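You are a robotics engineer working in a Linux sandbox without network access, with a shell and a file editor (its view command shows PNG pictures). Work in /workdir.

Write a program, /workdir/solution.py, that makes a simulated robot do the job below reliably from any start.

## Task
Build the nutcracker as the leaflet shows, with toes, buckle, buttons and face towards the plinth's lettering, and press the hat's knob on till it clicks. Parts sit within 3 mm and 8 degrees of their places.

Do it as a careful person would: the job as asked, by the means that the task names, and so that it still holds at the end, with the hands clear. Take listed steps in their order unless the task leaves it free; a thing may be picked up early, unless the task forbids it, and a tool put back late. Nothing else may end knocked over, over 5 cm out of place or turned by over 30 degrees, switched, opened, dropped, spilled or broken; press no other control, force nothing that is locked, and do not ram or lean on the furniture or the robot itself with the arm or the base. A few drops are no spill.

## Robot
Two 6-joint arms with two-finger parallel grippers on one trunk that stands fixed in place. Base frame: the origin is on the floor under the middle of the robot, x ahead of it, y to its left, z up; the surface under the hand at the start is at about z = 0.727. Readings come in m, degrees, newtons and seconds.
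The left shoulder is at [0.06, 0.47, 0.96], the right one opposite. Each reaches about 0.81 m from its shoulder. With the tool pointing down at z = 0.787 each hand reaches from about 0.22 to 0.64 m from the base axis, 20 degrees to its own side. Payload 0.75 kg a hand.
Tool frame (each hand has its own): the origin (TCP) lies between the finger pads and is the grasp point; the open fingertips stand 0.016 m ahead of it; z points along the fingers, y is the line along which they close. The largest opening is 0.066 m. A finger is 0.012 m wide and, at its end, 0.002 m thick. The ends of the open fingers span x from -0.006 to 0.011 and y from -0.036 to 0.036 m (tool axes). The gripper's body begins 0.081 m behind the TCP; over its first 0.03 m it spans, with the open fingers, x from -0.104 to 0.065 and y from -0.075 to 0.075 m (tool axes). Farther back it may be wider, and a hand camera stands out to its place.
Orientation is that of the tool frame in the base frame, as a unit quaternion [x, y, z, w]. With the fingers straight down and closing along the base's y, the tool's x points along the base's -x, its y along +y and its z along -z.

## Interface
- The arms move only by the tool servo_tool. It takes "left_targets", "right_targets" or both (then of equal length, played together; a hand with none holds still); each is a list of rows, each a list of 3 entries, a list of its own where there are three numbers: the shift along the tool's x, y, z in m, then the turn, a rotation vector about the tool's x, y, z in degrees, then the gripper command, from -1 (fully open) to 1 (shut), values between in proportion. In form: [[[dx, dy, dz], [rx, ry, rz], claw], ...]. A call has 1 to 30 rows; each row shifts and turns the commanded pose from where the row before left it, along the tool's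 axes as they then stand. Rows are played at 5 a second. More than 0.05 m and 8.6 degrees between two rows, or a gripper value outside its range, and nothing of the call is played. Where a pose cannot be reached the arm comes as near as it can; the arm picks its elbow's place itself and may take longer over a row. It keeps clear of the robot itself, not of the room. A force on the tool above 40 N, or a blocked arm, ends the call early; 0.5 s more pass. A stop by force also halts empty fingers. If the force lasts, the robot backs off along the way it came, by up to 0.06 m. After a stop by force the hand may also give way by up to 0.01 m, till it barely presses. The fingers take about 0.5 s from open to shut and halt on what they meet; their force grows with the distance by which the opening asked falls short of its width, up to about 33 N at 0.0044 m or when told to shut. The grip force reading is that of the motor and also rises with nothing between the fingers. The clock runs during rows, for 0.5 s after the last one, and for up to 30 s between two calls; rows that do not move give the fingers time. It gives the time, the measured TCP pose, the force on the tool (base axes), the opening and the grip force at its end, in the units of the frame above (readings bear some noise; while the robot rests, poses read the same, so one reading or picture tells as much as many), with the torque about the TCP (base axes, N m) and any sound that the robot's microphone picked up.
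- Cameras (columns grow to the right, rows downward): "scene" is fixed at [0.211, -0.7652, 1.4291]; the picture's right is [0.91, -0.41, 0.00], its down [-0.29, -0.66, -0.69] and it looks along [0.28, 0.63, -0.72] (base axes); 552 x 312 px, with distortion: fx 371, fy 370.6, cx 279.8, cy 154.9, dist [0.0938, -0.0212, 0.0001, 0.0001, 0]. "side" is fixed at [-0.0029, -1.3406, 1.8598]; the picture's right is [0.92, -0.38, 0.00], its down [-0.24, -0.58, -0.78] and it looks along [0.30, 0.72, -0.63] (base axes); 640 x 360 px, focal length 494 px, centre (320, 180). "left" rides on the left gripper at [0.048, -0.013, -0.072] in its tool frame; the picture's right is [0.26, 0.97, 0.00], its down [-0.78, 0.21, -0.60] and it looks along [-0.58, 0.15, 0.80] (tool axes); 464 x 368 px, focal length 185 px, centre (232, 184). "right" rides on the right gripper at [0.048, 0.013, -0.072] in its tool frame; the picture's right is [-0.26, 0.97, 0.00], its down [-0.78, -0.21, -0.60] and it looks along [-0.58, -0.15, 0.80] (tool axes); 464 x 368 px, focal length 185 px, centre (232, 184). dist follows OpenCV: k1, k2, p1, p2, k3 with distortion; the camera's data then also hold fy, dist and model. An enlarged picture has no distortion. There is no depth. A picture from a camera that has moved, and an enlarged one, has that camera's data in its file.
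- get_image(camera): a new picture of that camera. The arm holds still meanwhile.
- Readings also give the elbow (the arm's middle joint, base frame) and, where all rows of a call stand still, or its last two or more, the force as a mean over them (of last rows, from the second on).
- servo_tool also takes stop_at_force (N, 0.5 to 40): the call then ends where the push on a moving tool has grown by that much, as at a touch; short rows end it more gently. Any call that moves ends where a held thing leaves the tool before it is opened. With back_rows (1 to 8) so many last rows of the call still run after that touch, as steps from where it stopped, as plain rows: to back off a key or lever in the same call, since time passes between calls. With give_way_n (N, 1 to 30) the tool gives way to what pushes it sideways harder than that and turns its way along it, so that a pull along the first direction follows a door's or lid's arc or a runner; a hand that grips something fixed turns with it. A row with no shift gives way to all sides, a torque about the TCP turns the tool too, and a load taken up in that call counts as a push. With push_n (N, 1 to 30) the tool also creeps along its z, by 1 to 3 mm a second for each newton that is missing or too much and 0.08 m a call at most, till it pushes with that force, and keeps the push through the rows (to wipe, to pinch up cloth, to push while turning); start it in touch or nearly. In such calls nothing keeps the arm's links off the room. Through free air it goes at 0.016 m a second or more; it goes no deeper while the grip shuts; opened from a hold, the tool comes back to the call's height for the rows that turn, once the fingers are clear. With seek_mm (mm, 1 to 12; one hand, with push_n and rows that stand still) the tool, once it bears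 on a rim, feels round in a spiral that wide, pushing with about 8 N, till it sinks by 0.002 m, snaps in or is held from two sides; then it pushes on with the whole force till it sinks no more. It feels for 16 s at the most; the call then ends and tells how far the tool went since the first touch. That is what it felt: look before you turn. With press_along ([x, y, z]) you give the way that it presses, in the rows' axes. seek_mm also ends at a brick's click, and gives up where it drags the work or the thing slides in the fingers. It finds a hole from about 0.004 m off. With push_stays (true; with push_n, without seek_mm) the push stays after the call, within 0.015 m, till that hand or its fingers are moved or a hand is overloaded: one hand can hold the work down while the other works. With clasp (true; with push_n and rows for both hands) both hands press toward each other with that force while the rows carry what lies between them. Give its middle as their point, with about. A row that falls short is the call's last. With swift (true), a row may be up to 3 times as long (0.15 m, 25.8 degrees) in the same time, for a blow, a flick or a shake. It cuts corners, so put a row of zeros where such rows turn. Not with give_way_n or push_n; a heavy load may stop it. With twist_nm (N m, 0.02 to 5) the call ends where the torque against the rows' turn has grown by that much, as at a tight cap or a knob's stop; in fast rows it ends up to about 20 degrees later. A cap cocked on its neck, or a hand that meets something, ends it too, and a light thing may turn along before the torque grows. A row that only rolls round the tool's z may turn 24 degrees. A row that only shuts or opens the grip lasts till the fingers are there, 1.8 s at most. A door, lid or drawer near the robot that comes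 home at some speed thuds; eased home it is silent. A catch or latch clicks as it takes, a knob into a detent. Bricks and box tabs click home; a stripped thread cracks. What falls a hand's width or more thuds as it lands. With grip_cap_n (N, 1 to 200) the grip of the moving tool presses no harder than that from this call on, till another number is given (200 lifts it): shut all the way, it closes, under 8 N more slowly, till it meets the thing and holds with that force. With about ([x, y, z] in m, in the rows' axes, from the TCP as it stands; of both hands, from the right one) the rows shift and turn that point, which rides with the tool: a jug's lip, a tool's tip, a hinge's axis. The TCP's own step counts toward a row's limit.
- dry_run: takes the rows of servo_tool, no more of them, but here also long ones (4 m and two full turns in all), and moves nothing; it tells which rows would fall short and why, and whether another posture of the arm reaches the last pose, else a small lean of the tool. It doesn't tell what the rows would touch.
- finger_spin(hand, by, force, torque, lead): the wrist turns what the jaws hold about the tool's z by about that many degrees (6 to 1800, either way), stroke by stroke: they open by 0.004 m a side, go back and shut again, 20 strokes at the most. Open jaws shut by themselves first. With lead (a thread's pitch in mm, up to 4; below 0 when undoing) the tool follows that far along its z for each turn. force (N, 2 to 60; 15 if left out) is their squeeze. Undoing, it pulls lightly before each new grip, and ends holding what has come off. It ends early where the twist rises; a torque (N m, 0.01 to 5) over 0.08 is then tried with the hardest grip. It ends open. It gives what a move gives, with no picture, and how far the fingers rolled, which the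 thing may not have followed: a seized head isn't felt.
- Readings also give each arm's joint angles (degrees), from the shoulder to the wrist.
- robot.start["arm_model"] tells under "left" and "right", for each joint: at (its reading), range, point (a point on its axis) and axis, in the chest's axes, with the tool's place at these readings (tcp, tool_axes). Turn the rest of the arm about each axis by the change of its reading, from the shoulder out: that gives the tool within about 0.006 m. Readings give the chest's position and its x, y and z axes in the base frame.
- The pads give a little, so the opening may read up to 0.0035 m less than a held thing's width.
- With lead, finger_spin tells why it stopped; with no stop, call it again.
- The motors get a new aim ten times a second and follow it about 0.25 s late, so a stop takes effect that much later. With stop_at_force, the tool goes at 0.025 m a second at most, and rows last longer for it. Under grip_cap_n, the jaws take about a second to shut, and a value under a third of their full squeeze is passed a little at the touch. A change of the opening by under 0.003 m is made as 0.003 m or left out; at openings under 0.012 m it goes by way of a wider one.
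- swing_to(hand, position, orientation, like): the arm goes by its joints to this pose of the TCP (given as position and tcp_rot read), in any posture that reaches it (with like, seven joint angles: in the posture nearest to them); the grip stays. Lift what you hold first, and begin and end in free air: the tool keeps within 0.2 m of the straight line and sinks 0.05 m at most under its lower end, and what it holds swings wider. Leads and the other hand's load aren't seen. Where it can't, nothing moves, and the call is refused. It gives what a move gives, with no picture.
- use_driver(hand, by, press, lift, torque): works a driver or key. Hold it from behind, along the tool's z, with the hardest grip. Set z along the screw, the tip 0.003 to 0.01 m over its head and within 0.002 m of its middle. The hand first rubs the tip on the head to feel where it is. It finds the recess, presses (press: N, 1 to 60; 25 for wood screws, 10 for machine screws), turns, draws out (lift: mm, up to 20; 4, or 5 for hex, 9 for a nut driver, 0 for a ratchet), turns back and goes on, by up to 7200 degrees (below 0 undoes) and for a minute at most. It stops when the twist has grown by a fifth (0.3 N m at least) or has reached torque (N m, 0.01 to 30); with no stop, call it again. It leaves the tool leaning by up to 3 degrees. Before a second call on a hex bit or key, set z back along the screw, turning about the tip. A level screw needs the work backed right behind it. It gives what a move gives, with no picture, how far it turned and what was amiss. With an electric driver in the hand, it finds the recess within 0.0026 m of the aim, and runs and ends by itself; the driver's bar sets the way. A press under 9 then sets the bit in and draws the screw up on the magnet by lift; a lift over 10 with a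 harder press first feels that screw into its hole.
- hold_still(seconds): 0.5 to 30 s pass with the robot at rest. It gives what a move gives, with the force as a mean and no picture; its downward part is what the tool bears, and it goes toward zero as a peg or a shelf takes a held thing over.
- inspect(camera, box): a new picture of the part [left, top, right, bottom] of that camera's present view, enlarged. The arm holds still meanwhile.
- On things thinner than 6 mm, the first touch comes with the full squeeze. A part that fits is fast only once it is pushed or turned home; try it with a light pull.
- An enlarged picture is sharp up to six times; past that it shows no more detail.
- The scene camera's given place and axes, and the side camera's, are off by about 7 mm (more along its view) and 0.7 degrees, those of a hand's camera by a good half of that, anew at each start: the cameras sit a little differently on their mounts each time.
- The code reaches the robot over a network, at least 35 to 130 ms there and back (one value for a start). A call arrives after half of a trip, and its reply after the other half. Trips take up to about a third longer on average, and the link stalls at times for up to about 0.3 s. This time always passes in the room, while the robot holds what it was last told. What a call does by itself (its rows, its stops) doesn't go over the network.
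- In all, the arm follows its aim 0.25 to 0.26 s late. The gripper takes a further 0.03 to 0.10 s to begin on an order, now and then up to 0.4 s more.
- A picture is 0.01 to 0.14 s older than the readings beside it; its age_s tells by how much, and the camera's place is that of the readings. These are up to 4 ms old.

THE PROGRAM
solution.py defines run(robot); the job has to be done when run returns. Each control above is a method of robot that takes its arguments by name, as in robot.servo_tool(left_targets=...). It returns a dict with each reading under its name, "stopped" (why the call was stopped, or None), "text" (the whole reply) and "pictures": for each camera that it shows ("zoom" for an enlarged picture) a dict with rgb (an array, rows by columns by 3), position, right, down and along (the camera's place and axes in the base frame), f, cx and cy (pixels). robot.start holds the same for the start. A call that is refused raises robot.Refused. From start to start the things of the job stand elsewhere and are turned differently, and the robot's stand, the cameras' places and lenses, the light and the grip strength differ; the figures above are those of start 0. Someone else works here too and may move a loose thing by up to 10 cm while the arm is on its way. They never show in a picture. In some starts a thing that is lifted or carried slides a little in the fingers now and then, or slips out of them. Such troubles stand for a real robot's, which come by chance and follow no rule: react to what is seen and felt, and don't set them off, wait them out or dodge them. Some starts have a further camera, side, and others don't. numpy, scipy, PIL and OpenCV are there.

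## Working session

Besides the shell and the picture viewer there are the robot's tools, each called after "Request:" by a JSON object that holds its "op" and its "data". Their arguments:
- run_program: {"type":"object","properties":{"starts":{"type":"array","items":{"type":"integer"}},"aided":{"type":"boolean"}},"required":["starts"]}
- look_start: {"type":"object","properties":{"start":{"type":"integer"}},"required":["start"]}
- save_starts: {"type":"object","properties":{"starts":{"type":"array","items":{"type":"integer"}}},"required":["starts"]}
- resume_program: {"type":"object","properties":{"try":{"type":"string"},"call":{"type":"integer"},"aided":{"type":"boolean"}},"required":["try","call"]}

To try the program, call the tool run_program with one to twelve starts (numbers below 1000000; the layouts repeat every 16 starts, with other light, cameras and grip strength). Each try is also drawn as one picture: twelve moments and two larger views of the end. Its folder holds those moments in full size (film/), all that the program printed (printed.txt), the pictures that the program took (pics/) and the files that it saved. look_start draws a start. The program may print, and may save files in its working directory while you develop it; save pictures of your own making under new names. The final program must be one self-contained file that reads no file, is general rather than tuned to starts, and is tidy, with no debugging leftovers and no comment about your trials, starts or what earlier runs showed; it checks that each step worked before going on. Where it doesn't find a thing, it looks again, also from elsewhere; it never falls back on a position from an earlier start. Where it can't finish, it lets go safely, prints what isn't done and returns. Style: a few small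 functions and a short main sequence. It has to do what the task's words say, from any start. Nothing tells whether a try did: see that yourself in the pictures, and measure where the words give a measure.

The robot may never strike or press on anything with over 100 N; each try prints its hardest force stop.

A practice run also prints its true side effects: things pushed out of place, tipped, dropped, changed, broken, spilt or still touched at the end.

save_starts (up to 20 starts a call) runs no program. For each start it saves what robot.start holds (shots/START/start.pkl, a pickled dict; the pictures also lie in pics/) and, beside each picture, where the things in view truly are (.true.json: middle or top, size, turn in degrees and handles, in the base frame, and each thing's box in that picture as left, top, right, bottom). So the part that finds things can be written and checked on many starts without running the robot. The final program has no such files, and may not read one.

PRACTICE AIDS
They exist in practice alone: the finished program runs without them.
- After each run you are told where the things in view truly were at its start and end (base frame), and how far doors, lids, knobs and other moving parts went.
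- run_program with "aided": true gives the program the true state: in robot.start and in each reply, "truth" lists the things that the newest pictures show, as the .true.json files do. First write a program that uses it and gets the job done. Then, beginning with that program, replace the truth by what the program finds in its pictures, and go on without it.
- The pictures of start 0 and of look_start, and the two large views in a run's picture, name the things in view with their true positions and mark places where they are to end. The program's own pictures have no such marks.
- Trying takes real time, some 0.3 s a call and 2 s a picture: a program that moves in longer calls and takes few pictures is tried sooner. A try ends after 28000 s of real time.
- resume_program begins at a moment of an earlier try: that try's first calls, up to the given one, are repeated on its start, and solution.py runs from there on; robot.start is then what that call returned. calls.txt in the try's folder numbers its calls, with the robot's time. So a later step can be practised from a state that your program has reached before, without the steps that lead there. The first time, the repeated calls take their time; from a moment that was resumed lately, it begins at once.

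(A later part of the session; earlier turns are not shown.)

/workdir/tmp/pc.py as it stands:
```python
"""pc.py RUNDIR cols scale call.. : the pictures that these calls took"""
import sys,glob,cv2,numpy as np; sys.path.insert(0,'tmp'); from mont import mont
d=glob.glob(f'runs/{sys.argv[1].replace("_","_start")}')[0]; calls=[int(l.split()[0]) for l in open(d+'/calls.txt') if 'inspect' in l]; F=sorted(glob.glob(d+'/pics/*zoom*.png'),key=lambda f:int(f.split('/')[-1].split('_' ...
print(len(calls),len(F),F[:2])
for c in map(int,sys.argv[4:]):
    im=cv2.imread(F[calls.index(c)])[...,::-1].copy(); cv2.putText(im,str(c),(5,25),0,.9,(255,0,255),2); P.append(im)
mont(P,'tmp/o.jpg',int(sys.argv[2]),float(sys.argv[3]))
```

View /workdir/runs/051_start410/film.png

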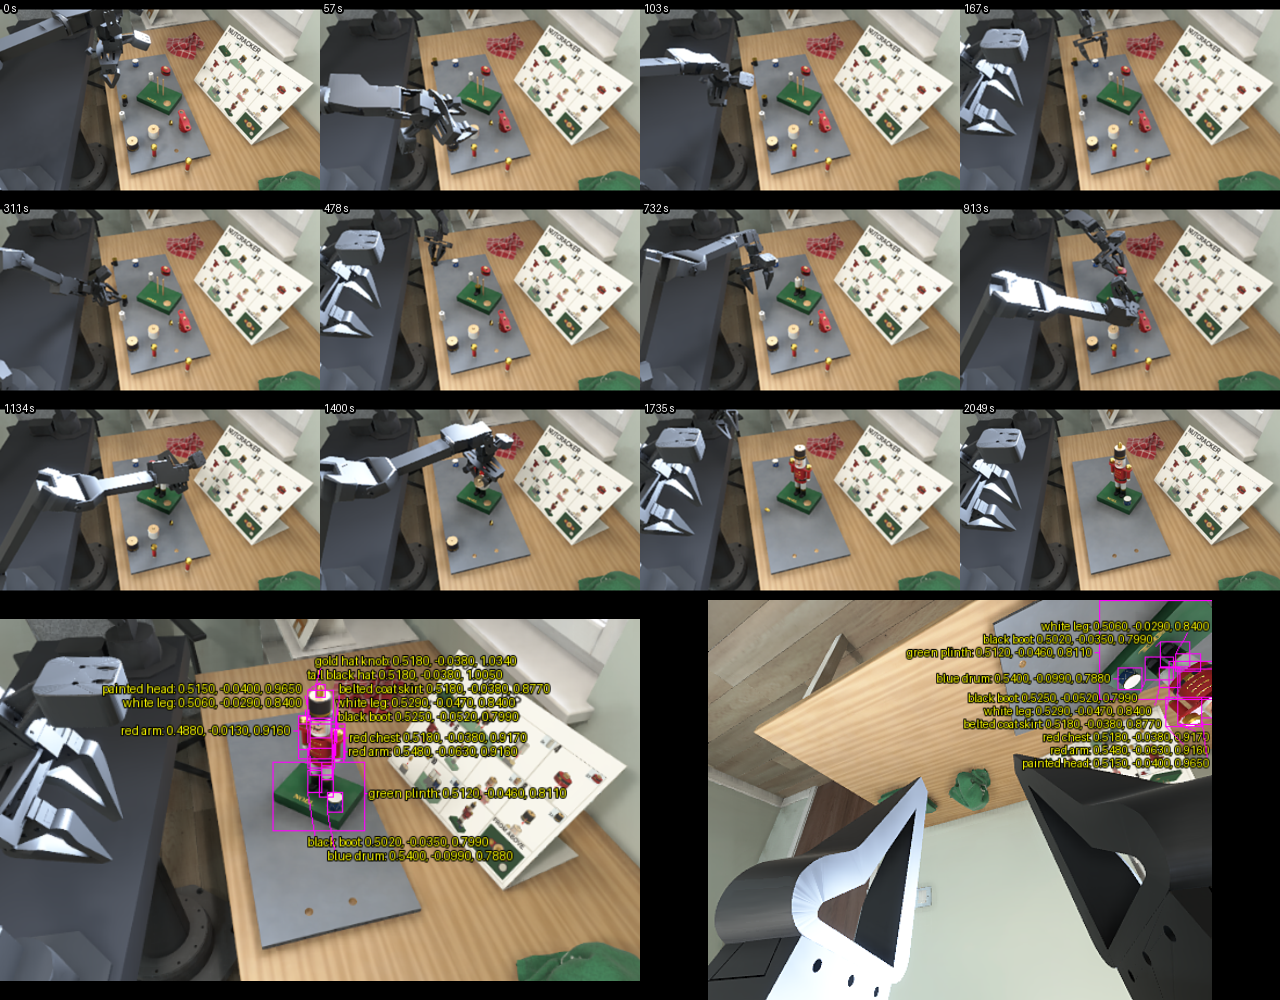

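Request:
{"op": "run_program", "data": {"starts": [416,417,418,419,420,421,422,423], "aided": false}}

```text
start 416: the program ran to its end; ended at 2119 s after 1194 calls; force stops 0; side effects: none; picture: runs/052_start416/film.png
truly, at the start (base frame, m): green plinth middle [0.448, -0.062, 0.795], turned -98.0 degrees; black boot middle [0.615, 0.224, 0.754], turned 9.0 degrees; white leg middle [0.469, 0.086, 0.753], turned -98.0 degrees; black boot middle [0.515, 0.076, 0.754], turned -3.0 degrees; white leg middle [0.333, 0.151, 0.753], turned -113.0 degrees; belted coat skirt middle [0.622, 0.148, 0.75], turned -21.0 degrees; red chest middle [0.542, -0.226, 0.766], turned -164.0 degrees; red arm middle [0.252, -0.418, 0.76], turned -154.0 degrees; red arm middle [0.582, -0.322, 0.76], turned 20.0 degrees; painted head middle [0.396, -0.197, 0.759], turned 39.0 degrees; tall black hat middle [0.308, -0.144, 0.757], turned 136.0 degrees; blue drum middle [0.554, 0.251, 0.751], turned -44.0 degrees; gold hat knob middle [0.355, -0.054, 0.741], turned -75.0 degrees; grey project board middle [0.448, -0.062, 0.727], turned -98.0 degrees
truly, at the end (base frame, m): green plinth middle [0.453, -0.06, 0.795], turned -97.0 degrees; black boot middle [0.453, -0.075, 0.784], turned -96.0 degrees; white leg middle [0.464, -0.048, 0.825], turned -85.0 degrees; black boot middle [0.457, -0.047, 0.784], turned -98.0 degrees; white leg middle [0.461, -0.076, 0.825], turned -109.0 degrees; belted coat skirt middle [0.463, -0.062, 0.862], turned -97.0 degrees; red chest middle [0.463, -0.061, 0.902], turned -97.0 degrees; red arm middle [0.458, -0.1, 0.901], turned 29.0 degrees; red arm middle [0.468, -0.023, 0.901], turned 15.0 degrees; painted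 head middle [0.46, -0.061, 0.95], turned -98.0 degrees; tall black hat middle [0.463, -0.061, 0.99], turned 49.0 degrees; blue drum middle [0.421, -0.112, 0.773], turned -22.0 degrees; gold hat knob middle [0.463, -0.061, 1.018], turned 173.0 degrees
The nutcracker is built and its knob has clicked.

start 417: the program ran to its end; ended at 2048 s after 1146 calls; force stops 0; side effects: none; picture: runs/052_start417/film.png
truly, at the start (base frame, m): green plinth middle [0.377, 0.173, 0.795], turned -173.0 degrees; black boot middle [0.285, 0.336, 0.754], turned -72.0 degrees; white leg middle [0.404, 0.291, 0.753], turned -84.0 degrees; black boot middle [0.556, 0.219, 0.754], turned -38.0 degrees; white leg middle [0.261, 0.254, 0.753], turned -129.0 degrees; belted coat skirt middle [0.516, 0.292, 0.75], turned -60.0 degrees; red chest middle [0.562, -0.027, 0.766], turned 83.0 degrees; red arm middle [0.503, -0.191, 0.76], turned -121.0 degrees; red arm middle [0.427, -0.246, 0.76], turned -158.0 degrees; painted head middle [0.419, -0.066, 0.759], turned 93.0 degrees; tall black hat middle [0.312, 0.028, 0.758], turned -48.0 degrees; blue drum middle [0.442, 0.502, 0.739], turned 103.0 degrees; gold hat knob middle [0.542, 0.118, 0.741], turned 167.0 degrees; grey project board middle [0.418, 0.142, 0.727], turned -84.0 degrees
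truly, at the end (base frame, m): green plinth middle [0.381, 0.169, 0.795], turned -172.0 degrees; black boot middle [0.367, 0.165, 0.784], turned -172.0 degrees; white leg middle [0.396, 0.161, 0.825], turned -168.0 degrees; black boot middle [0.395, 0.168, 0.784], turned -172.0 degrees; white leg middle [0.368, 0.157, 0.825], turned 99.0 degrees; belted coat skirt middle [0.382, 0.159, 0.862], turned -171.0 degrees; red chest middle [0.382, 0.159, 0.902], turned -170.0 degrees; red arm middle [0.42, 0.166, 0.901], turned -12.0 degrees; red arm middle [0.344, 0.152, 0.901], turned -158.0 degrees; painted head middle [0.381, 0.163, 0.95], turned -170.0 degrees; tall black hat middle [0.382, 0.159, 0.99], turned -39.0 degrees; blue drum middle [0.322, 0.186, 0.773], turned -92.0 degrees; gold hat knob middle [0.382, 0.159, 1.018], turned -169.0 degrees
The nutcracker is built and its knob has clicked.

start 418: the program ran to its end; ended at 2048 s after 1188 calls; force stops 0; side effects: none; picture: runs/052_start418/film.png
truly, at the start (base frame, m): green plinth middle [0.492, 0.085, 0.811], turned -1.0 degrees; black boot middle [0.425, 0.37, 0.77], turned -121.0 degrees; white leg middle [0.485, 0.276, 0.769], turned -97.0 degrees; black boot middle [0.284, 0.11, 0.748], turned -100.0 degrees; white leg middle [0.358, 0.208, 0.769], turned -107.0 degrees; belted coat skirt middle [0.634, 0.454, 0.762], turned 21.0 degrees; red chest middle [0.572, -0.097, 0.782], turned 108.0 degrees; red arm middle [0.29, -0.224, 0.776], turned 25.0 degrees; red arm middle [0.522, -0.254, 0.776], turned 115.0 degrees; painted head middle [0.471, -0.084, 0.775], turned 15.0 degrees; tall black hat middle [0.302, -0.017, 0.773], turned 160.0 degrees; blue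 drum middle [0.563, 0.47, 0.755], turned 161.0 degrees; gold hat knob middle [0.359, -0.068, 0.757], turned 174.0 degrees; grey project board middle [0.467, 0.127, 0.743], turned -97.0 degrees
truly, at the end (base frame, m): green plinth middle [0.494, 0.084, 0.811], turned -1.0 degrees; black boot middle [0.508, 0.086, 0.8], turned -2.0 degrees; white leg middle [0.509, 0.093, 0.841], turned -19.0 degrees; black boot middle [0.48, 0.087, 0.8], turned -2.0 degrees; white leg middle [0.48, 0.094, 0.841], turned -19.0 degrees; belted coat skirt middle [0.495, 0.094, 0.878], turned -1.0 degrees; red chest middle [0.495, 0.094, 0.918], turned 0.0 degrees; red arm middle [0.534, 0.094, 0.917], turned -18.0 degrees; red arm middle [0.456, 0.094, 0.917], turned 174.0 degrees; painted head middle [0.495, 0.09, 0.966], turned 0.0 degrees; tall black hat middle [0.495, 0.094, 1.006], turned -131.0 degrees; blue drum middle [0.549, 0.058, 0.789], turned 34.0 degrees; gold hat knob middle [0.495, 0.094, 1.034], turned -88.0 degrees
The nutcracker is built and its knob has clicked.

start 419: the program ran to its end; ended at 2589 s after 1451 calls; force stops 0; side effects: none; picture: runs/052_start419/film.png
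truly, at the start (base frame, m): green plinth middle [0.429, -0.078, 0.809], turned -162.0 degrees; black boot middle [0.618, 0.156, 0.745], turned 126.0 degrees; white leg middle [0.394, 0.042, 0.767], turned -145.0 degrees; black boot middle [0.383, 0.103, 0.767], turned 15.0 degrees; white leg middle [0.558, 0.214, 0.767], turned 86.0 degrees; belted coat skirt middle [0.502, 0.107, 0.764], turned 163.0 degrees; red chest middle [0.585, -0.195, 0.78], turned 110.0 degrees; red arm middle [0.336, -0.443, 0.773], turned -7.0 degrees; red arm middle [0.459, -0.461, 0.773], turned -171.0 degrees; painted head middle [0.486, -0.294, 0.773], turned -143.0 degrees; tall black hat middle [0.419, -0.22, 0.771], turned 146.0 degrees; blue drum middle [0.325, 0.174, 0.764], turned -108.0 degrees; gold hat knob middle [0.312, -0.179, 0.754], turned 87.0 degrees; grey project board middle [0.442, -0.096, 0.74], turned -86.0 degrees
truly, at the end (base frame, m): green plinth middle [0.433, -0.076, 0.809], turned -161.0 degrees; black boot middle [0.42, -0.083, 0.797], turned -161.0 degrees; white leg middle [0.45, -0.081, 0.838], turned 170.0 degrees; black boot middle [0.447, -0.074, 0.797], turned -161.0 degrees; white leg middle [0.423, -0.09, 0.838], turned 134.0 degrees; belted coat skirt middle [0.436, -0.085, 0.876], turned -162.0 degrees; red chest middle [0.436, -0.085, 0.916], turned -162.0 degrees; red arm middle [0.4, -0.097, 0.914], turned 179.0 degrees; red arm middle [0.473, -0.073, 0.914], turned 127.0 degrees; painted head middle [0.435, -0.082, 0.963], turned -162.0 degrees; tall black hat middle [0.436, -0.085, 1.004], turned 105.0 degrees; blue drum middle [0.373, -0.071, 0.786], turned -28.0 degrees; gold hat knob middle [0.436, -0.085, 1.032], turned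 -81.0 degrees
Trouble: the leg is no longer in its place.
The nutcracker is built and its knob has clicked.

start 420: the program ran to its end; ended at 2215 s after 1282 calls; force stops 0; side effects: none; picture: runs/052_start420/film.png
truly, at the start (base frame, m): green plinth middle [0.479, 0.009, 0.814], turned -42.0 degrees; black boot middle [0.5, 0.193, 0.772], turned 86.0 degrees; white leg middle [0.577, 0.13, 0.771], turned 125.0 degrees; black boot middle [0.544, 0.302, 0.772], turned 149.0 degrees; white leg middle [0.56, -0.148, 0.771], turned 114.0 degrees; belted coat skirt middle [0.657, 0.139, 0.769], turned -127.0 degrees; red chest middle [0.483, -0.242, 0.785], turned -132.0 degrees; red arm middle [0.256, -0.281, 0.778], turned -37.0 degrees; red arm middle [0.403, -0.38, 0.778], turned -180.0 degrees; painted head middle [0.396, -0.164, 0.777], turned 43.0 degrees; tall black hat middle [0.6, -0.062, 0.776], turned -15.0 degrees; blue drum middle [0.623, 0.277, 0.769], turned -178.0 degrees; gold hat knob middle [0.335, -0.144, 0.763], turned -127.0 degrees; grey project board middle [0.503, 0.004, 0.745], turned -127.0 degrees
truly, at the end (base frame, m): green plinth middle [0.482, 0.009, 0.814], turned -42.0 degrees; black boot middle [0.473, 0.02, 0.802], turned -42.0 degrees; white leg middle [0.478, 0.026, 0.843], turned 102.0 degrees; black boot middle [0.494, 0.001, 0.802], turned -41.0 degrees; white leg middle [0.499, 0.006, 0.843], turned -128.0 degrees; belted coat skirt middle [0.488, 0.016, 0.88], turned -42.0 degrees; red chest middle [0.488, 0.016, 0.92], turned -43.0 degrees; red arm middle [0.46, 0.043, 0.919], turned -98.0 degrees; red arm middle [0.516, -0.011, 0.919], turned 148.0 degrees; painted head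 middle [0.486, 0.014, 0.968], turned -43.0 degrees; tall black hat middle [0.488, 0.016, 1.008], turned -48.0 degrees; blue drum middle [0.506, -0.047, 0.791], turned 109.0 degrees; gold hat knob middle [0.488, 0.016, 1.037], turned 169.0 degrees
Trouble: the skirt is no longer in its place.
The nutcracker is built and its knob has clicked.

start 421: the program ran to its end; ended at 2463 s after 1342 calls; force stops 0; side effects: none; picture: runs/052_start421/film.png
truly, at the start (base frame, m): green plinth middle [0.471, -0.029, 0.812], turned -122.0 degrees; black boot middle [0.589, 0.09, 0.77], turned -115.0 degrees; white leg middle [0.513, 0.115, 0.769], turned -36.0 degrees; black boot middle [0.408, 0.124, 0.77], turned -178.0 degrees; white leg middle [0.481, 0.321, 0.748], turned -126.0 degrees; belted coat skirt middle [0.692, 0.092, 0.767], turned 11.0 degrees; red chest middle [0.437, -0.191, 0.783], turned -122.0 degrees; red arm middle [0.26, -0.345, 0.776], turned -152.0 degrees; red arm middle [0.391, -0.39, 0.776], turned 71.0 degrees; painted head middle [0.573, -0.252, 0.756], turned 62.0 degrees; tall black hat middle [0.284, -0.103, 0.774], turned -167.0 degrees; blue drum middle [0.662, 0.28, 0.753], turned -36.0 degrees; gold hat knob middle [0.361, -0.025, 0.757], turned 43.0 degrees; grey project board middle [0.471, -0.029, 0.743], turned -122.0 degrees; nutcracker leaflet middle [0.733, -0.276, 0.87], turned -109.0 degrees
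truly, at the end (base frame, m): green plinth middle [0.477, -0.027, 0.812], turned -121.0 degrees; black boot middle [0.486, -0.016, 0.8], turned -119.0 degrees; white leg middle [0.493, -0.02, 0.841], turned -41.0 degrees; black boot middle [0.472, -0.04, 0.8], turned -122.0 degrees; white leg middle [0.479, -0.044, 0.841], turned 25.0 degrees; belted coat skirt middle [0.486, -0.032, 0.879], turned -121.0 degrees; red chest middle [0.486, -0.031, 0.919], turned -120.0 degrees; red arm middle [0.466, -0.065, 0.917], turned 78.0 degrees; red arm middle [0.505, 0.002, 0.917], turned 169.0 degrees; painted head middle [0.483, -0.029, 0.966], turned -120.0 degrees; tall black hat middle [0.486, -0.031, 1.007], turned 104.0 degrees; blue drum middle [0.427, -0.06, 0.789], turned -9.0 degrees; gold hat knob middle [0.486, -0.031, 1.035], turned -79.0 degrees
The nutcracker is built and its knob has clicked.

start 422: the program ran to its end; ended at 3565 s after 2041 calls; force stops 0; side effects: none; picture: runs/052_start422/film.png
truly, at the start (base frame, m): green plinth middle [0.433, -0.021, 0.814], turned -93.0 degrees; black boot middle [0.345, -0.159, 0.773], turned 76.0 degrees; white leg middle [0.441, 0.129, 0.772], turned -93.0 degrees; black boot middle [0.626, 0.167, 0.751], turned 80.0 degrees; white leg middle [0.332, 0.213, 0.772], turned -145.0 degrees; belted coat skirt middle [0.526, 0.161, 0.769], turned -103.0 degrees; red chest middle [0.533, -0.195, 0.785], turned -102.0 degrees; red arm middle [0.299, -0.353, 0.779], turned 119.0 degrees; red arm middle [0.344, -0.402, 0.779], turned 24.0 degrees; painted head middle [0.291, 0.021, 0.778], turned -18.0 degrees; tall black hat middle [0.309, -0.089, 0.776], turned 121.0 degrees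; blue drum middle [0.566, 0.293, 0.77], turned 98.0 degrees; gold hat knob middle [0.48, -0.198, 0.76], turned -51.0 degrees; grey project board middle [0.433, -0.021, 0.746], turned -93.0 degrees
truly, at the end (base frame, m): green plinth middle [0.433, -0.021, 0.814], turned -93.0 degrees; black boot middle [0.436, -0.007, 0.803], turned -93.0 degrees; white leg middle [0.443, -0.007, 0.844], turned -53.0 degrees; black boot middle [0.435, -0.035, 0.803], turned -93.0 degrees; white leg middle [0.442, -0.035, 0.844], turned 87.0 degrees; belted coat skirt middle [0.443, -0.021, 0.881], turned -93.0 degrees; red chest middle [0.443, -0.021, 0.921], turned -92.0 degrees; red arm middle [0.444, 0.017, 0.92], turned -139.0 degrees; red arm middle [0.442, -0.06, 0.92], turned 162.0 degrees; painted head middle [0.319, -0.036, 0.778], turned -17.0 degrees; tall black hat middle [0.309, -0.089, 0.776], turned 121.0 degrees; blue drum middle [0.566, 0.293, 0.77], turned 98.0 degrees; gold hat knob middle [0.478, -0.199, 0.76], turned -142.0 degrees
Trouble: the head is not where it was seen.
Trouble: the head is not where it was seen.
Trouble: the head is not where it was seen.
Trouble: no head is to be seen.
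Trouble: no head is to be seen.
Trouble: no head is to be seen.
Not fitted: head, hat, knob, drum.

start 423: the program ran to its end; ended at 1897 s after 1100 calls; force stops 0; side effects: none; picture: runs/052_start423/film.png
truly, at the start (base frame, m): green plinth middle [0.417, 0.037, 0.8], turned 14.0 degrees; black boot middle [0.391, 0.28, 0.759], turned -77.0 degrees; white leg middle [0.475, 0.172, 0.758], turned -103.0 degrees; black boot middle [0.642, 0.253, 0.759], turned -119.0 degrees; white leg middle [0.563, 0.157, 0.758], turned -30.0 degrees; belted coat skirt middle [0.553, 0.219, 0.755], turned -173.0 degrees; red chest middle [0.508, -0.15, 0.771], turned -37.0 degrees; red arm middle [0.319, -0.349, 0.765], turned 117.0 degrees; red arm middle [0.516, -0.35, 0.765], turned 32.0 degrees; painted head middle [0.379, 0.182, 0.764], turned 177.0 degrees; tall black hat middle [0.268, -0.157, 0.762], turned 25.0 degrees; blue drum middle [0.577, 0.357, 0.744], turned -31.0 degrees; gold hat knob middle [0.311, -0.08, 0.746], turned 135.0 degrees; grey project board middle [0.44, 0.026, 0.732], turned -103.0 degrees
truly, at the end (base frame, m): green plinth middle [0.419, 0.034, 0.8], turned 15.0 degrees; black boot middle [0.405, 0.033, 0.788], turned 15.0 degrees; white leg middle [0.403, 0.04, 0.829], turned -37.0 degrees; black boot middle [0.432, 0.04, 0.788], turned 16.0 degrees; white leg middle [0.43, 0.047, 0.829], turned 16.0 degrees; belted coat skirt middle [0.416, 0.044, 0.867], turned 16.0 degrees; red chest middle [0.416, 0.044, 0.907], turned 16.0 degrees; red arm middle [0.379, 0.034, 0.905], turned 66.0 degrees; red arm middle [0.454, 0.055, 0.905], turned 130.0 degrees; painted head middle [0.418, 0.041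, 0.954], turned 16.0 degrees; tall black hat middle [0.417, 0.045, 0.995], turned -48.0 degrees; blue drum middle [0.478, 0.024, 0.778], turned -94.0 degrees; gold hat knob middle [0.417, 0.045, 1.023], turned -73.0 degrees
The nutcracker is built and its knob has clicked.
```

```bash
cd /workdir; cat > tmp/seq.sh <<'E'
awk '{c=substr($4,1,2); if(c=="se")c="."; if(c=="sw")c="w"; if(c=="in")c="P"; if($1%50==1) printf "\n%d %s ",$1,$2; printf "%s",c}' runs/$1/calls.txt
E
sh tmp/seq.sh 052_start422 | sed -n 17,30p; ls runs/052_start422/pics | wc -l
```

```text
751 1345.6 ........w.wPPPP..PPPP..................wPPPP.w...w
801 1419.2 P.wP...wP......P..........w.wPPPP...PPPP..........
851 1489.5 .............wPPPP.w.wP..w..wP..w..wPPPP..wPPPP.wP
901 1566.1 PPP.wPPPP.wPPPP..w..wPPPP..wPPPP.wPPPP.wPPPP.wPPPP
951 1654.8 ..w..wPPPP..wPPPP.wPPPP.wPPPP.wPPPP..w..wPPPP..wPP
1001 1722.7 PP.wPPPP.wPPPP.wPPPP..w..wPPPP..wPPPP.wPPPP.wPPPP.
1051 1812.4 wPPPP..w..wPPPP..wPPPP.wPPPP.wPPPP.wPPPP..wP.wP.wP
1101 1915.2 .....wP..w..wPPPP..wPPPP.wPPPP.wPPPP.wPPPP..w..wPP
1151 1996.6 PP..wPPPP.wPPPP.wPPPP.wPPPP..w..wPPPP..wPPPP.wPPPP
1201 2090.8 .wPPPP.wPPPP..w..wPPPP..wPPPP.wPPPP.wPPPP.wPPPP..w
1251 2184.5 ..wPPPP..wPPPP.wPPPP.wPPPP.wPPPP..w..wPPPP..wPPPP.
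1301 2249.7 wPPPP.wPPPP.wPPPP..wP..wP.wP.wP.w..wPPPP..wPPPP.wP
1351 2354.5 PPP.wPPPP.wPPPP..w..wPPPP..wPPPP.wPPPP.wPPPP.wPPPP
1401 2443.2 ..w..wPPPP..wPPPP.wPPPP.wPPPP.wPPPP..w..wPPPP..wPP
1686
```

```bash
cd /workdir && ./py tmp/pc.py 052_422 4 0.9 873 880 1094 1097 1100 1107 1322 1326
```

```text
839 839 ['runs/052_start422/pics/008_zoom.png', 'runs/052_start422/pics/009_zoom.png']Traceback (most recent call last):
  File "/workdir/tmp/pc.py", line 6, in <module>
    im=cv2.imread(F[calls.index(c)])[...,::-1].copy(); cv2.putText(im,str(c),(5,25),0,.9,(255,0,255),2); P.append(im)
                    ~~~~~~~~~~~^^^
ValueError: 1322 is not in list
```

```bash
cd /workdir && L=$(awk '$4=="inspect"{a[$1]=1} END{for(k in a) if(k+0>865 && k+0<1400 && !((k-1) in a) && !((k+1) in a)) print k}' runs/052_start422/calls.txt | sort -n | tr '\n' ' '); echo $L; ./py tmp/pc.py 052_422 5 0.75 $L
```

```text
873 880 1094 1097 1100 1107 1321 1325 1328 1331
839 839 ['runs/052_start422/pics/008_zoom.png', 'runs/052_start422/pics/009_zoom.png']
```

View /workdir/tmp/o.jpg

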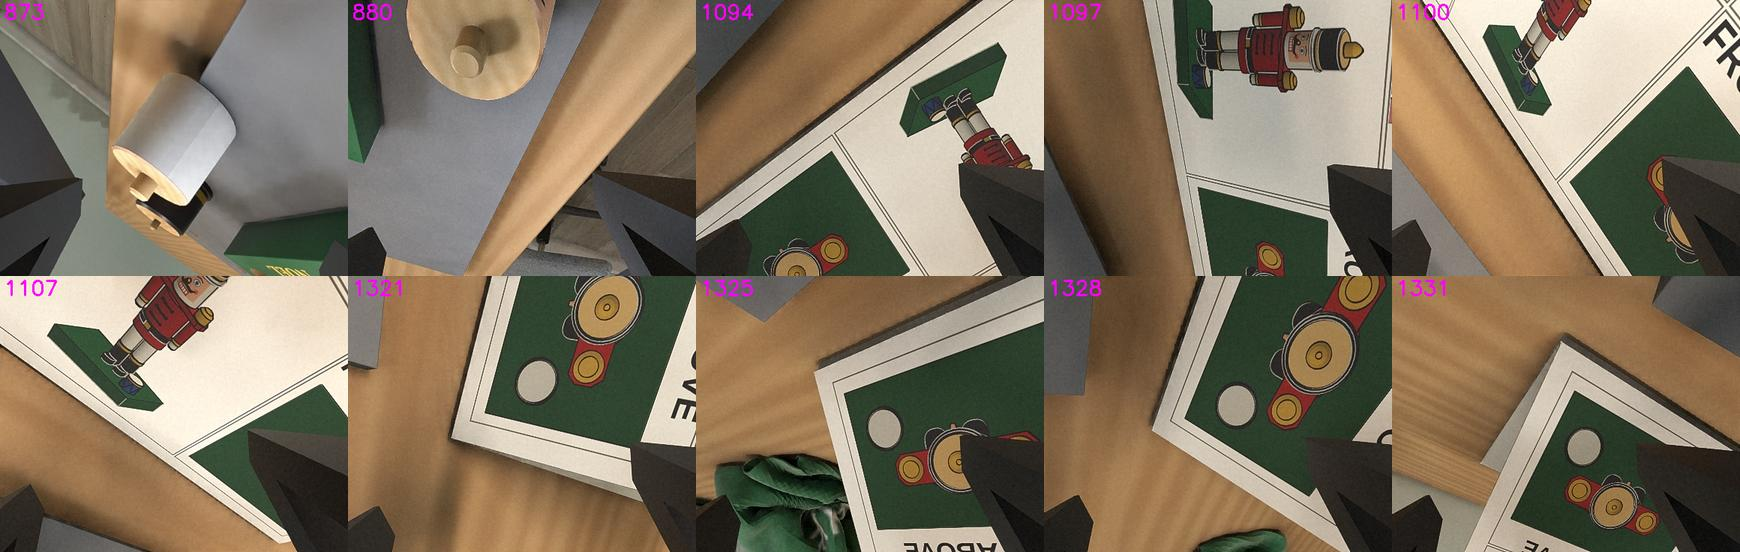

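```bash
cd /workdir && ls runs/052_start422/pics | head -12 | tr '\n' ' '; cat runs/052_start422/pics/008_zoom.json; echo; cat runs/052_start422/pics/00*_left.json; echo; cat src/c_vision.py
```

```text
000_left.json 000_left.png 000_right.json 000_right.png 000_scene.json 000_scene.png 000_side.json 000_side.png 008_zoom.json 008_zoom.png 009_zoom.json 009_zoom.png {"position": [0.4255, 0.4148, 1.1234], "right": [-0.1278, -0.9701, 0.2062], "down": [-0.9917, 0.1217, -0.0421], "along": [0.0156, -0.2099, -0.9776], "f": 370.5, "cx": 464.0, "cy": 368.0, "age_s": 0.033}
{"position": [0.2839, 0.1064, 1.0931], "right": [-0.2523, 0.9675, 0.0126], "down": [0.7822, 0.1962, 0.5912], "along": [0.5696, 0.1591, -0.8063], "f": 185.2, "cx": 232.0, "cy": 184.0, "age_s": 0.032}


# ---------------------------------------------------------------- measuring poses in pictures

BY_JOINTS = spread(0.3, 0.06)  # how well a calibrated arm tells where its camera is
TONES = np.array([[0.3, 0.5, 0.2], [1.0, -1.0, 0.0], [0.4, 0.4, -0.8]], np.float32)


def tones(rgb):
    """Lightness, redness and yellowness on a log scale, on which shade changes little but the first."""
    return np.log(np.asarray(rgb, np.float32) + 40) @ TONES.T


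PAINT_TONES = tones(list(PAINTS.values()))
TRUST = np.array([dict(none=0, pale=0.4, wood=0.6, gold=0.6, green=0.6).get(paint, 0.9) for paint in PAINTS])  # glare bleaches some


def sample(image, pixels):
    pixels = np.clip(pixels, -9, 9999).astype(np.float32)
    return cv2.remap(image, pixels, None, cv2.INTER_LINEAR, None, cv2.BORDER_REPLICATE).astype(np.float32)


def join(first, second, axis):
    """Two pictures as one, the brighter dimmed to match the other along their seam."""
    gain = np.median((first.take(-1, axis) + 1.0) / (second.take(0, axis) + 1.0))
    return np.uint8(np.concatenate([first / max(gain, 1), second * min(gain, 1.0)], axis))


def camera_pose(picture):
    axes = np.c_[picture['right'], picture['down'], picture['along']]
    return pose(Rotation.from_matrix(axes).as_matrix(), picture['position'])


class View:
    """A picture, with the camera (eye) that took it."""

    def __init__(self, picture, eye):
        self.rgb, self.eye, self.f = picture['rgb'], eye, picture['f']
        self.centre = np.array([picture['cx'], picture['cy']]) - 0.5
        self.size = np.array(self.rgb.shape[1::-1])
        self.smooth = cv2.GaussianBlur(np.asarray(self.rgb, np.uint8), (0, 0), 0.7)

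    def through(self, eye):
        """This view with another eye."""
        view = copy.copy(self)
        view.eye = eye
        return view

    def around(self, point, radius):
        """The piece of this view within a radius of a point."""
        pixel, depth = self.project(point)
        low, high = (np.clip(pixel + side * radius * self.f / depth, 0, self.size).astype(int) for side in SIDES)
        cx, cy = self.centre + 0.5 - low
        return View(dict(rgb=self.rgb[low[1]:high[1], low[0]:high[0]], f=self.f, cx=cx, cy=cy), self.eye)

    @functools.lru_cache(8)
    def blurred(self, pixels):
        return tones(cv2.GaussianBlur(self.smooth, (0, 0), pixels / 2))

    def project(self, points):
        local = (points - self.eye.pose[:3, 3]) @ self.eye.pose[:3, :3]
        depth = np.maximum(local[..., 2:], 1e-4)
        return self.f * local[..., :2] / depth + self.centre, depth[..., 0]

    def rays(self, pixels):
        return np.c_[(pixels - self.centre) / self.f, np.ones(len(pixels))] @ self.eye.pose[:3, :3].T

    def cast(self, bodies, pixels):
        return cast(bodies + getattr(self.eye, 'blockers', []), self.eye.pose[:3, 3], self.rays(pixels))

    def shows(self, points, margin=4):
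        pixels = self.project(points)[0]
        return ((pixels > margin) & (pixels < self.size - margin)).all(-1)


class Outline:
    """The edges of a body that a view should show, and the steps in colour found across each of them."""

    def __init__(self, view, body, scene, spacing=0.0):
        self.view, self.body, shape = view, body, body.shape
        sight = apply(inv(body.pose), view.eye.pose[:3, 3]) - shape.points
        left, right = (shape.left * sight).sum(1) > 0, (shape.right * sight).sum(1) > 0
        pixels, depth = view.project(apply(body.pose, shape.points))
        inside = ((pixels > 3) & (pixels < view.size - 4)).all(1)
        index = np.flatnonzero(inside & ((left != right) | (shape.sharp & left)))
        self.scale = view.f / depth[index].mean() if len(index) else 0
        index = index[np.unique((pixels[index] // max(2, spacing * self.scale)) @ [1, 1000], return_index=True)[1]]
        pixels, depth = pixels[index], depth[index]
        along = unit(view.project(apply(body.pose, shape.points[index] + 1e-4 * shape.tangents[index]))[0] - pixels)
        across = along[:, ::-1] * [1, -1]
        sides = view.cast(scene, np.vstack([pixels - 0.4 * across, pixels + 0.4 * across]))
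        near, paint, _ = (side.reshape(2, -1) for side in sides)
        seen = near.min(0) * (depth * (1 - 1 / view.f) - 0.1 * MM) < 1
        self.index, self.along, self.across, self.paint = index[seen], along[seen], across[seen], paint[:, seen]
        self.points = shape.points[self.index]
        self.plainness = np.clip(norm(PAINT_TONES[self.paint[1]] - PAINT_TONES[self.paint[0]], axis=1) / 0.3, 0.15, 1)

    def search(self, reach):
        """Rate every place within reach (pixels) across each edge point as the place of that edge."""
        self.start = self.view.project(apply(self.body.pose, self.points))[0]
        steps = np.arange(-reach - 2, reach + 3)
        line = self.start[:, None] + steps[:, None] * self.across[:, None]
        colours = sum(sample(self.view.smooth, line + k * self.along[:, None]) for k in (-1.2, 0, 1.2)) / 3
        strength = norm(colours[:, 2:] - colours[:, :-2], axis=2)
        before, here, after = strength[:, :-2], strength[:, 1:-1], strength[:, 2:]
        self.places = steps[2:-2] + np.clip(0.5 * (after - before) / (np.abs(2 * here - before - after) + 1e-6), -1, 1)
        tone = tones(colours)
        self.merit = ((here >= before) & (here > after)) * self.rate(tone[:, 4:] - tone[:, :-4])

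    def rate(self, change):
        """How well steps in tone across the edge points suit the paints on their two sides, from 0 to 1."""
        wanted = PAINT_TONES[self.paint[1]] - PAINT_TONES[self.paint[0]]
        wanted[:, 0] *= np.where((np.abs(wanted[:, 0]) > 0.6) | (self.paint == PAINT['black']).any(0), 0.6, 0.1)
        agreement = (change @ wanted[..., None])[..., 0] / (norm(wanted, axis=1)[:, None] ** 2 + 0.01)
        trust = np.minimum(norm(wanted, axis=1) / 0.2, TRUST[self.paint].min(0))[:, None]
        contrast = change ** 2 @ np.ones(3, np.float32)
        return contrast / (contrast + 0.08 ** 2) * (1 - trust + trust * np.clip(3 * agreement, 0, 1))

    def score(self, world, blur):
        """How well the edges suit the picture, blurred by that length, at each of many placings (point, placing)."""
        step, pixels = max(1, round(blur * self.scale)), self.view.project(world)[0]
        sides = [sample(self.view.blurred(step), pixels + k * step * self.across[:, None]) for k in (-1, 1)]
        return self.rate(0.4 * (sides[1] - sides[0])).sum(0)

    def match(self, width):
        """For each point at the present poses: how many pixels off its best edge lies, and how good that is."""
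        pixels = self.view.project(apply(self.body.pose, self.points))[0]
        misses = self.places - ((pixels - self.start) * self.across).sum(1)[:, None]
        rating = self.merit * np.exp(-0.5 * (misses / width) ** 2)
        best = np.arange(len(pixels)), rating.argmax(1)
        return misses[best], rating[best]

    def slopes(self):
        """How the points move across their edges with a step of the body, and with one of the eye."""
        T, eye, world = self.body.pose, self.view.eye.pose, apply(self.body.pose, self.points)
        pixels, depth = self.view.project(world)
        shift = np.c_[self.view.f * self.across, -((pixels - self.view.centre) * self.across).sum(1)] / depth[:, None]
        shift = shift @ eye[:3, :3].T
        turn = np.cross(world - T[:3, 3], shift)
        rounded = np.abs(turn @ T[:3, 2]) < 0.17 * norm(self.points[:, :2], axis=1) * norm(shift, axis=1)
        turn -= np.outer(turn @ T[:3, 2] * rounded, T[:3, 2])
        return np.c_[shift, turn], -np.c_[shift, np.cross(world - eye[:3, 3], shift)]

    def information(self):
        """The weight matrix that these edges promise for the body's pose."""
        slopes = self.slopes()[0]
        return (slopes.T * 5 * self.plainness) @ slopes


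def solve(outlines, priors, widths):
    """Move the bodies and eyes in priors ({body: (pose, weight matrix)}) till the outlines fit; gives the covariance."""
    slot = {body: slice(6 * i, 6 * i + 6) for i, body in enumerate(priors)}
    for width in widths:
        H, g = np.zeros((6 * len(slot),) * 2), np.zeros(6 * len(slot))
        for body, (T, weight) in priors.items():
            H[slot[body], slot[body]], g[slot[body]] = weight, weight @ offset(body.pose, T)
        for outline in outlines:
            pixels = max(0.8, width * outline.scale)
            miss, weight = outline.match(pixels)
            J = np.zeros((len(miss), len(g)))
            for body, slopes in zip((outline.body, outline.view.eye), outline.slopes()):
                if body in slot:
                    J[:, slot[body]] = slopes
            weighted = J.T * weight / pixels ** 2
            H, g = H + weighted @ J, g + weighted @ miss
        step = np.linalg.solve(H, g)
        for body in priors:
            body.pose = moved(body.pose, step[slot[body]])
    return inv(H)


def outlines_of(views, bodies, scene, reach):
    outlines = [Outline(view, body, scene) for view in views for body in bodies]
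    outlines = [outline for outline in outlines if len(outline.points) > 3]
    for outline in outlines:
        outline.search(int(np.clip(2 * reach * outline.scale, 3, 60)))
    return outlines


def grid(reach, step, axes=(X, Y, Z)):
    """Shifts along the axes, one step apart, out to reach."""
    line = np.arange(-round(reach / step), round(reach / step) + 1) * step
    shifts = np.array(list(itertools.product(line, repeat=len(axes)))) @ np.array(axes)
    return shifts[norm(shifts, axis=1) < 1.05 * reach]


def sweep(views, bodies, scene, shifts, blur):
    """Of the given shifts of the bodies, distinct ones that suit the views, the best first, each with its score."""
    total, count = -norm(shifts, axis=1), 10
    for outline in (Outline(view, body, scene, 2 * blur) for view in views for body in bodies):
        if len(outline.points):
            total += outline.score(apply(outline.body.pose, outline.points)[:, None] + shifts, blur)
            count += len(outline.points)
    while len(shifts):
        yield shifts[total.argmax()], total.max() / count
        distinct = norm(shifts - shifts[total.argmax()], axis=1) > 3 * blur
        shifts, total = shifts[distinct], total[distinct]


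def fit(views, bodies, scene, priors, reach):
    """Fit the bodies' edges to the views, from poses that are off by up to about reach."""
    while True:
        outlines = outlines_of(views, bodies, scene, reach)
        covariance = solve(outlines, priors, reach * np.geomspace(1, 0.25, 6))
        if reach < 0.6 * MM:
            return outlines, covariance
        reach /= 3


def support(outlines, body):
    """The share of a body's edges that the pictures bear out."""
    its = [outline for outline in outlines if outline.body is body]
    return sum(each.match(1.0)[1] @ each.plainness for each in its) / (sum(each.plainness.sum() for each in its) + 8)


def likeness(views, body, scene):
    """How well the colours within a body's outline suit its paints, from 0 to 1."""
    ratings = [0]
    for view in views:
        corners = np.clip(view.project(body.corners)[0], 0, view.size - 1)
        pixels = np.dstack(np.meshgrid(*np.linspace(corners.min(0), corners.max(0), 24).T)).reshape(-1, 2)
        _, paint, which = view.cast(scene, pixels)
        wanted = PAINT_TONES[paint]
        leeway = [0.65, 0.09, 0.09] + np.outer(norm(wanted[:, 1:], axis=1), [0, 0.3, 0.3])
        colours = sample(view.smooth, pixels[None])[0]
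        off, grey = tones(colours) - wanted, paint == PAINT['grey']
        if grey.sum() > 20:  # the board around the body shows the tint of the light
            off -= np.clip(np.median(off[grey], 0), -0.15, 0.15) * [0, 0.8, 0.8]
        alike, glare = np.exp(-0.5 * norm(off / leeway, axis=1) ** 2), colours[:, 0] > 230
        ratings += list(np.maximum(alike, 0.5 * glare)[which == scene.index(body)])
    return np.mean(ratings)


def best_first(rated):
    return sorted(rated, key=lambda entry: -entry[0])


def search(views, body, scene, poses, shifts, blur, weight, eyes=(), spares=2):
    """Fit a body, and the given eyes for the while, from the best of some poses swept over the shifts; rates the fit."""
    swept, fitted, eyes = [], [], {eye: (eye.pose, BY_JOINTS) for eye in eyes}
    for body.pose in poses:
        for credit, (shift, score) in zip([1] + [0.9] * spares, sweep(views, [body], scene, shifts, blur)):
            swept.append((score, credit, pose(at=shift) @ body.pose))
    firsts, runners_up = ([entry for entry in best_first(swept) if entry[1] == credit] for credit in (1, 0.9))
    for _, credit, body.pose in [(0, 1, poses[0])] + firsts[:4] + runners_up[:spares]:
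        outlines, _ = fit(views, [body], scene, {body: (body.pose, weight), **eyes}, 2 * blur)
        edges = sum(outline.plainness.sum() for outline in outlines)
        fitted.append((credit * support(outlines, body) * likeness(views, body, scene) ** 0.5, edges, body.pose))
        for eye in eyes:
            eye.pose = eyes[eye][0]
    par = max(rating for rating, *_ in fitted) / 2
    merit, best, body.pose = best_first(((rating - par) * edges, rating, T) for rating, edges, T in fitted)[0]
    body.rivals = [T for rating, edges, T in fitted
                   if (rating - par) * edges > 0.88 * merit and norm(offset(body.pose, T)[3:]) > 12 * DEG]
    trace('search', body, fitted)  #DEV
    return best
```

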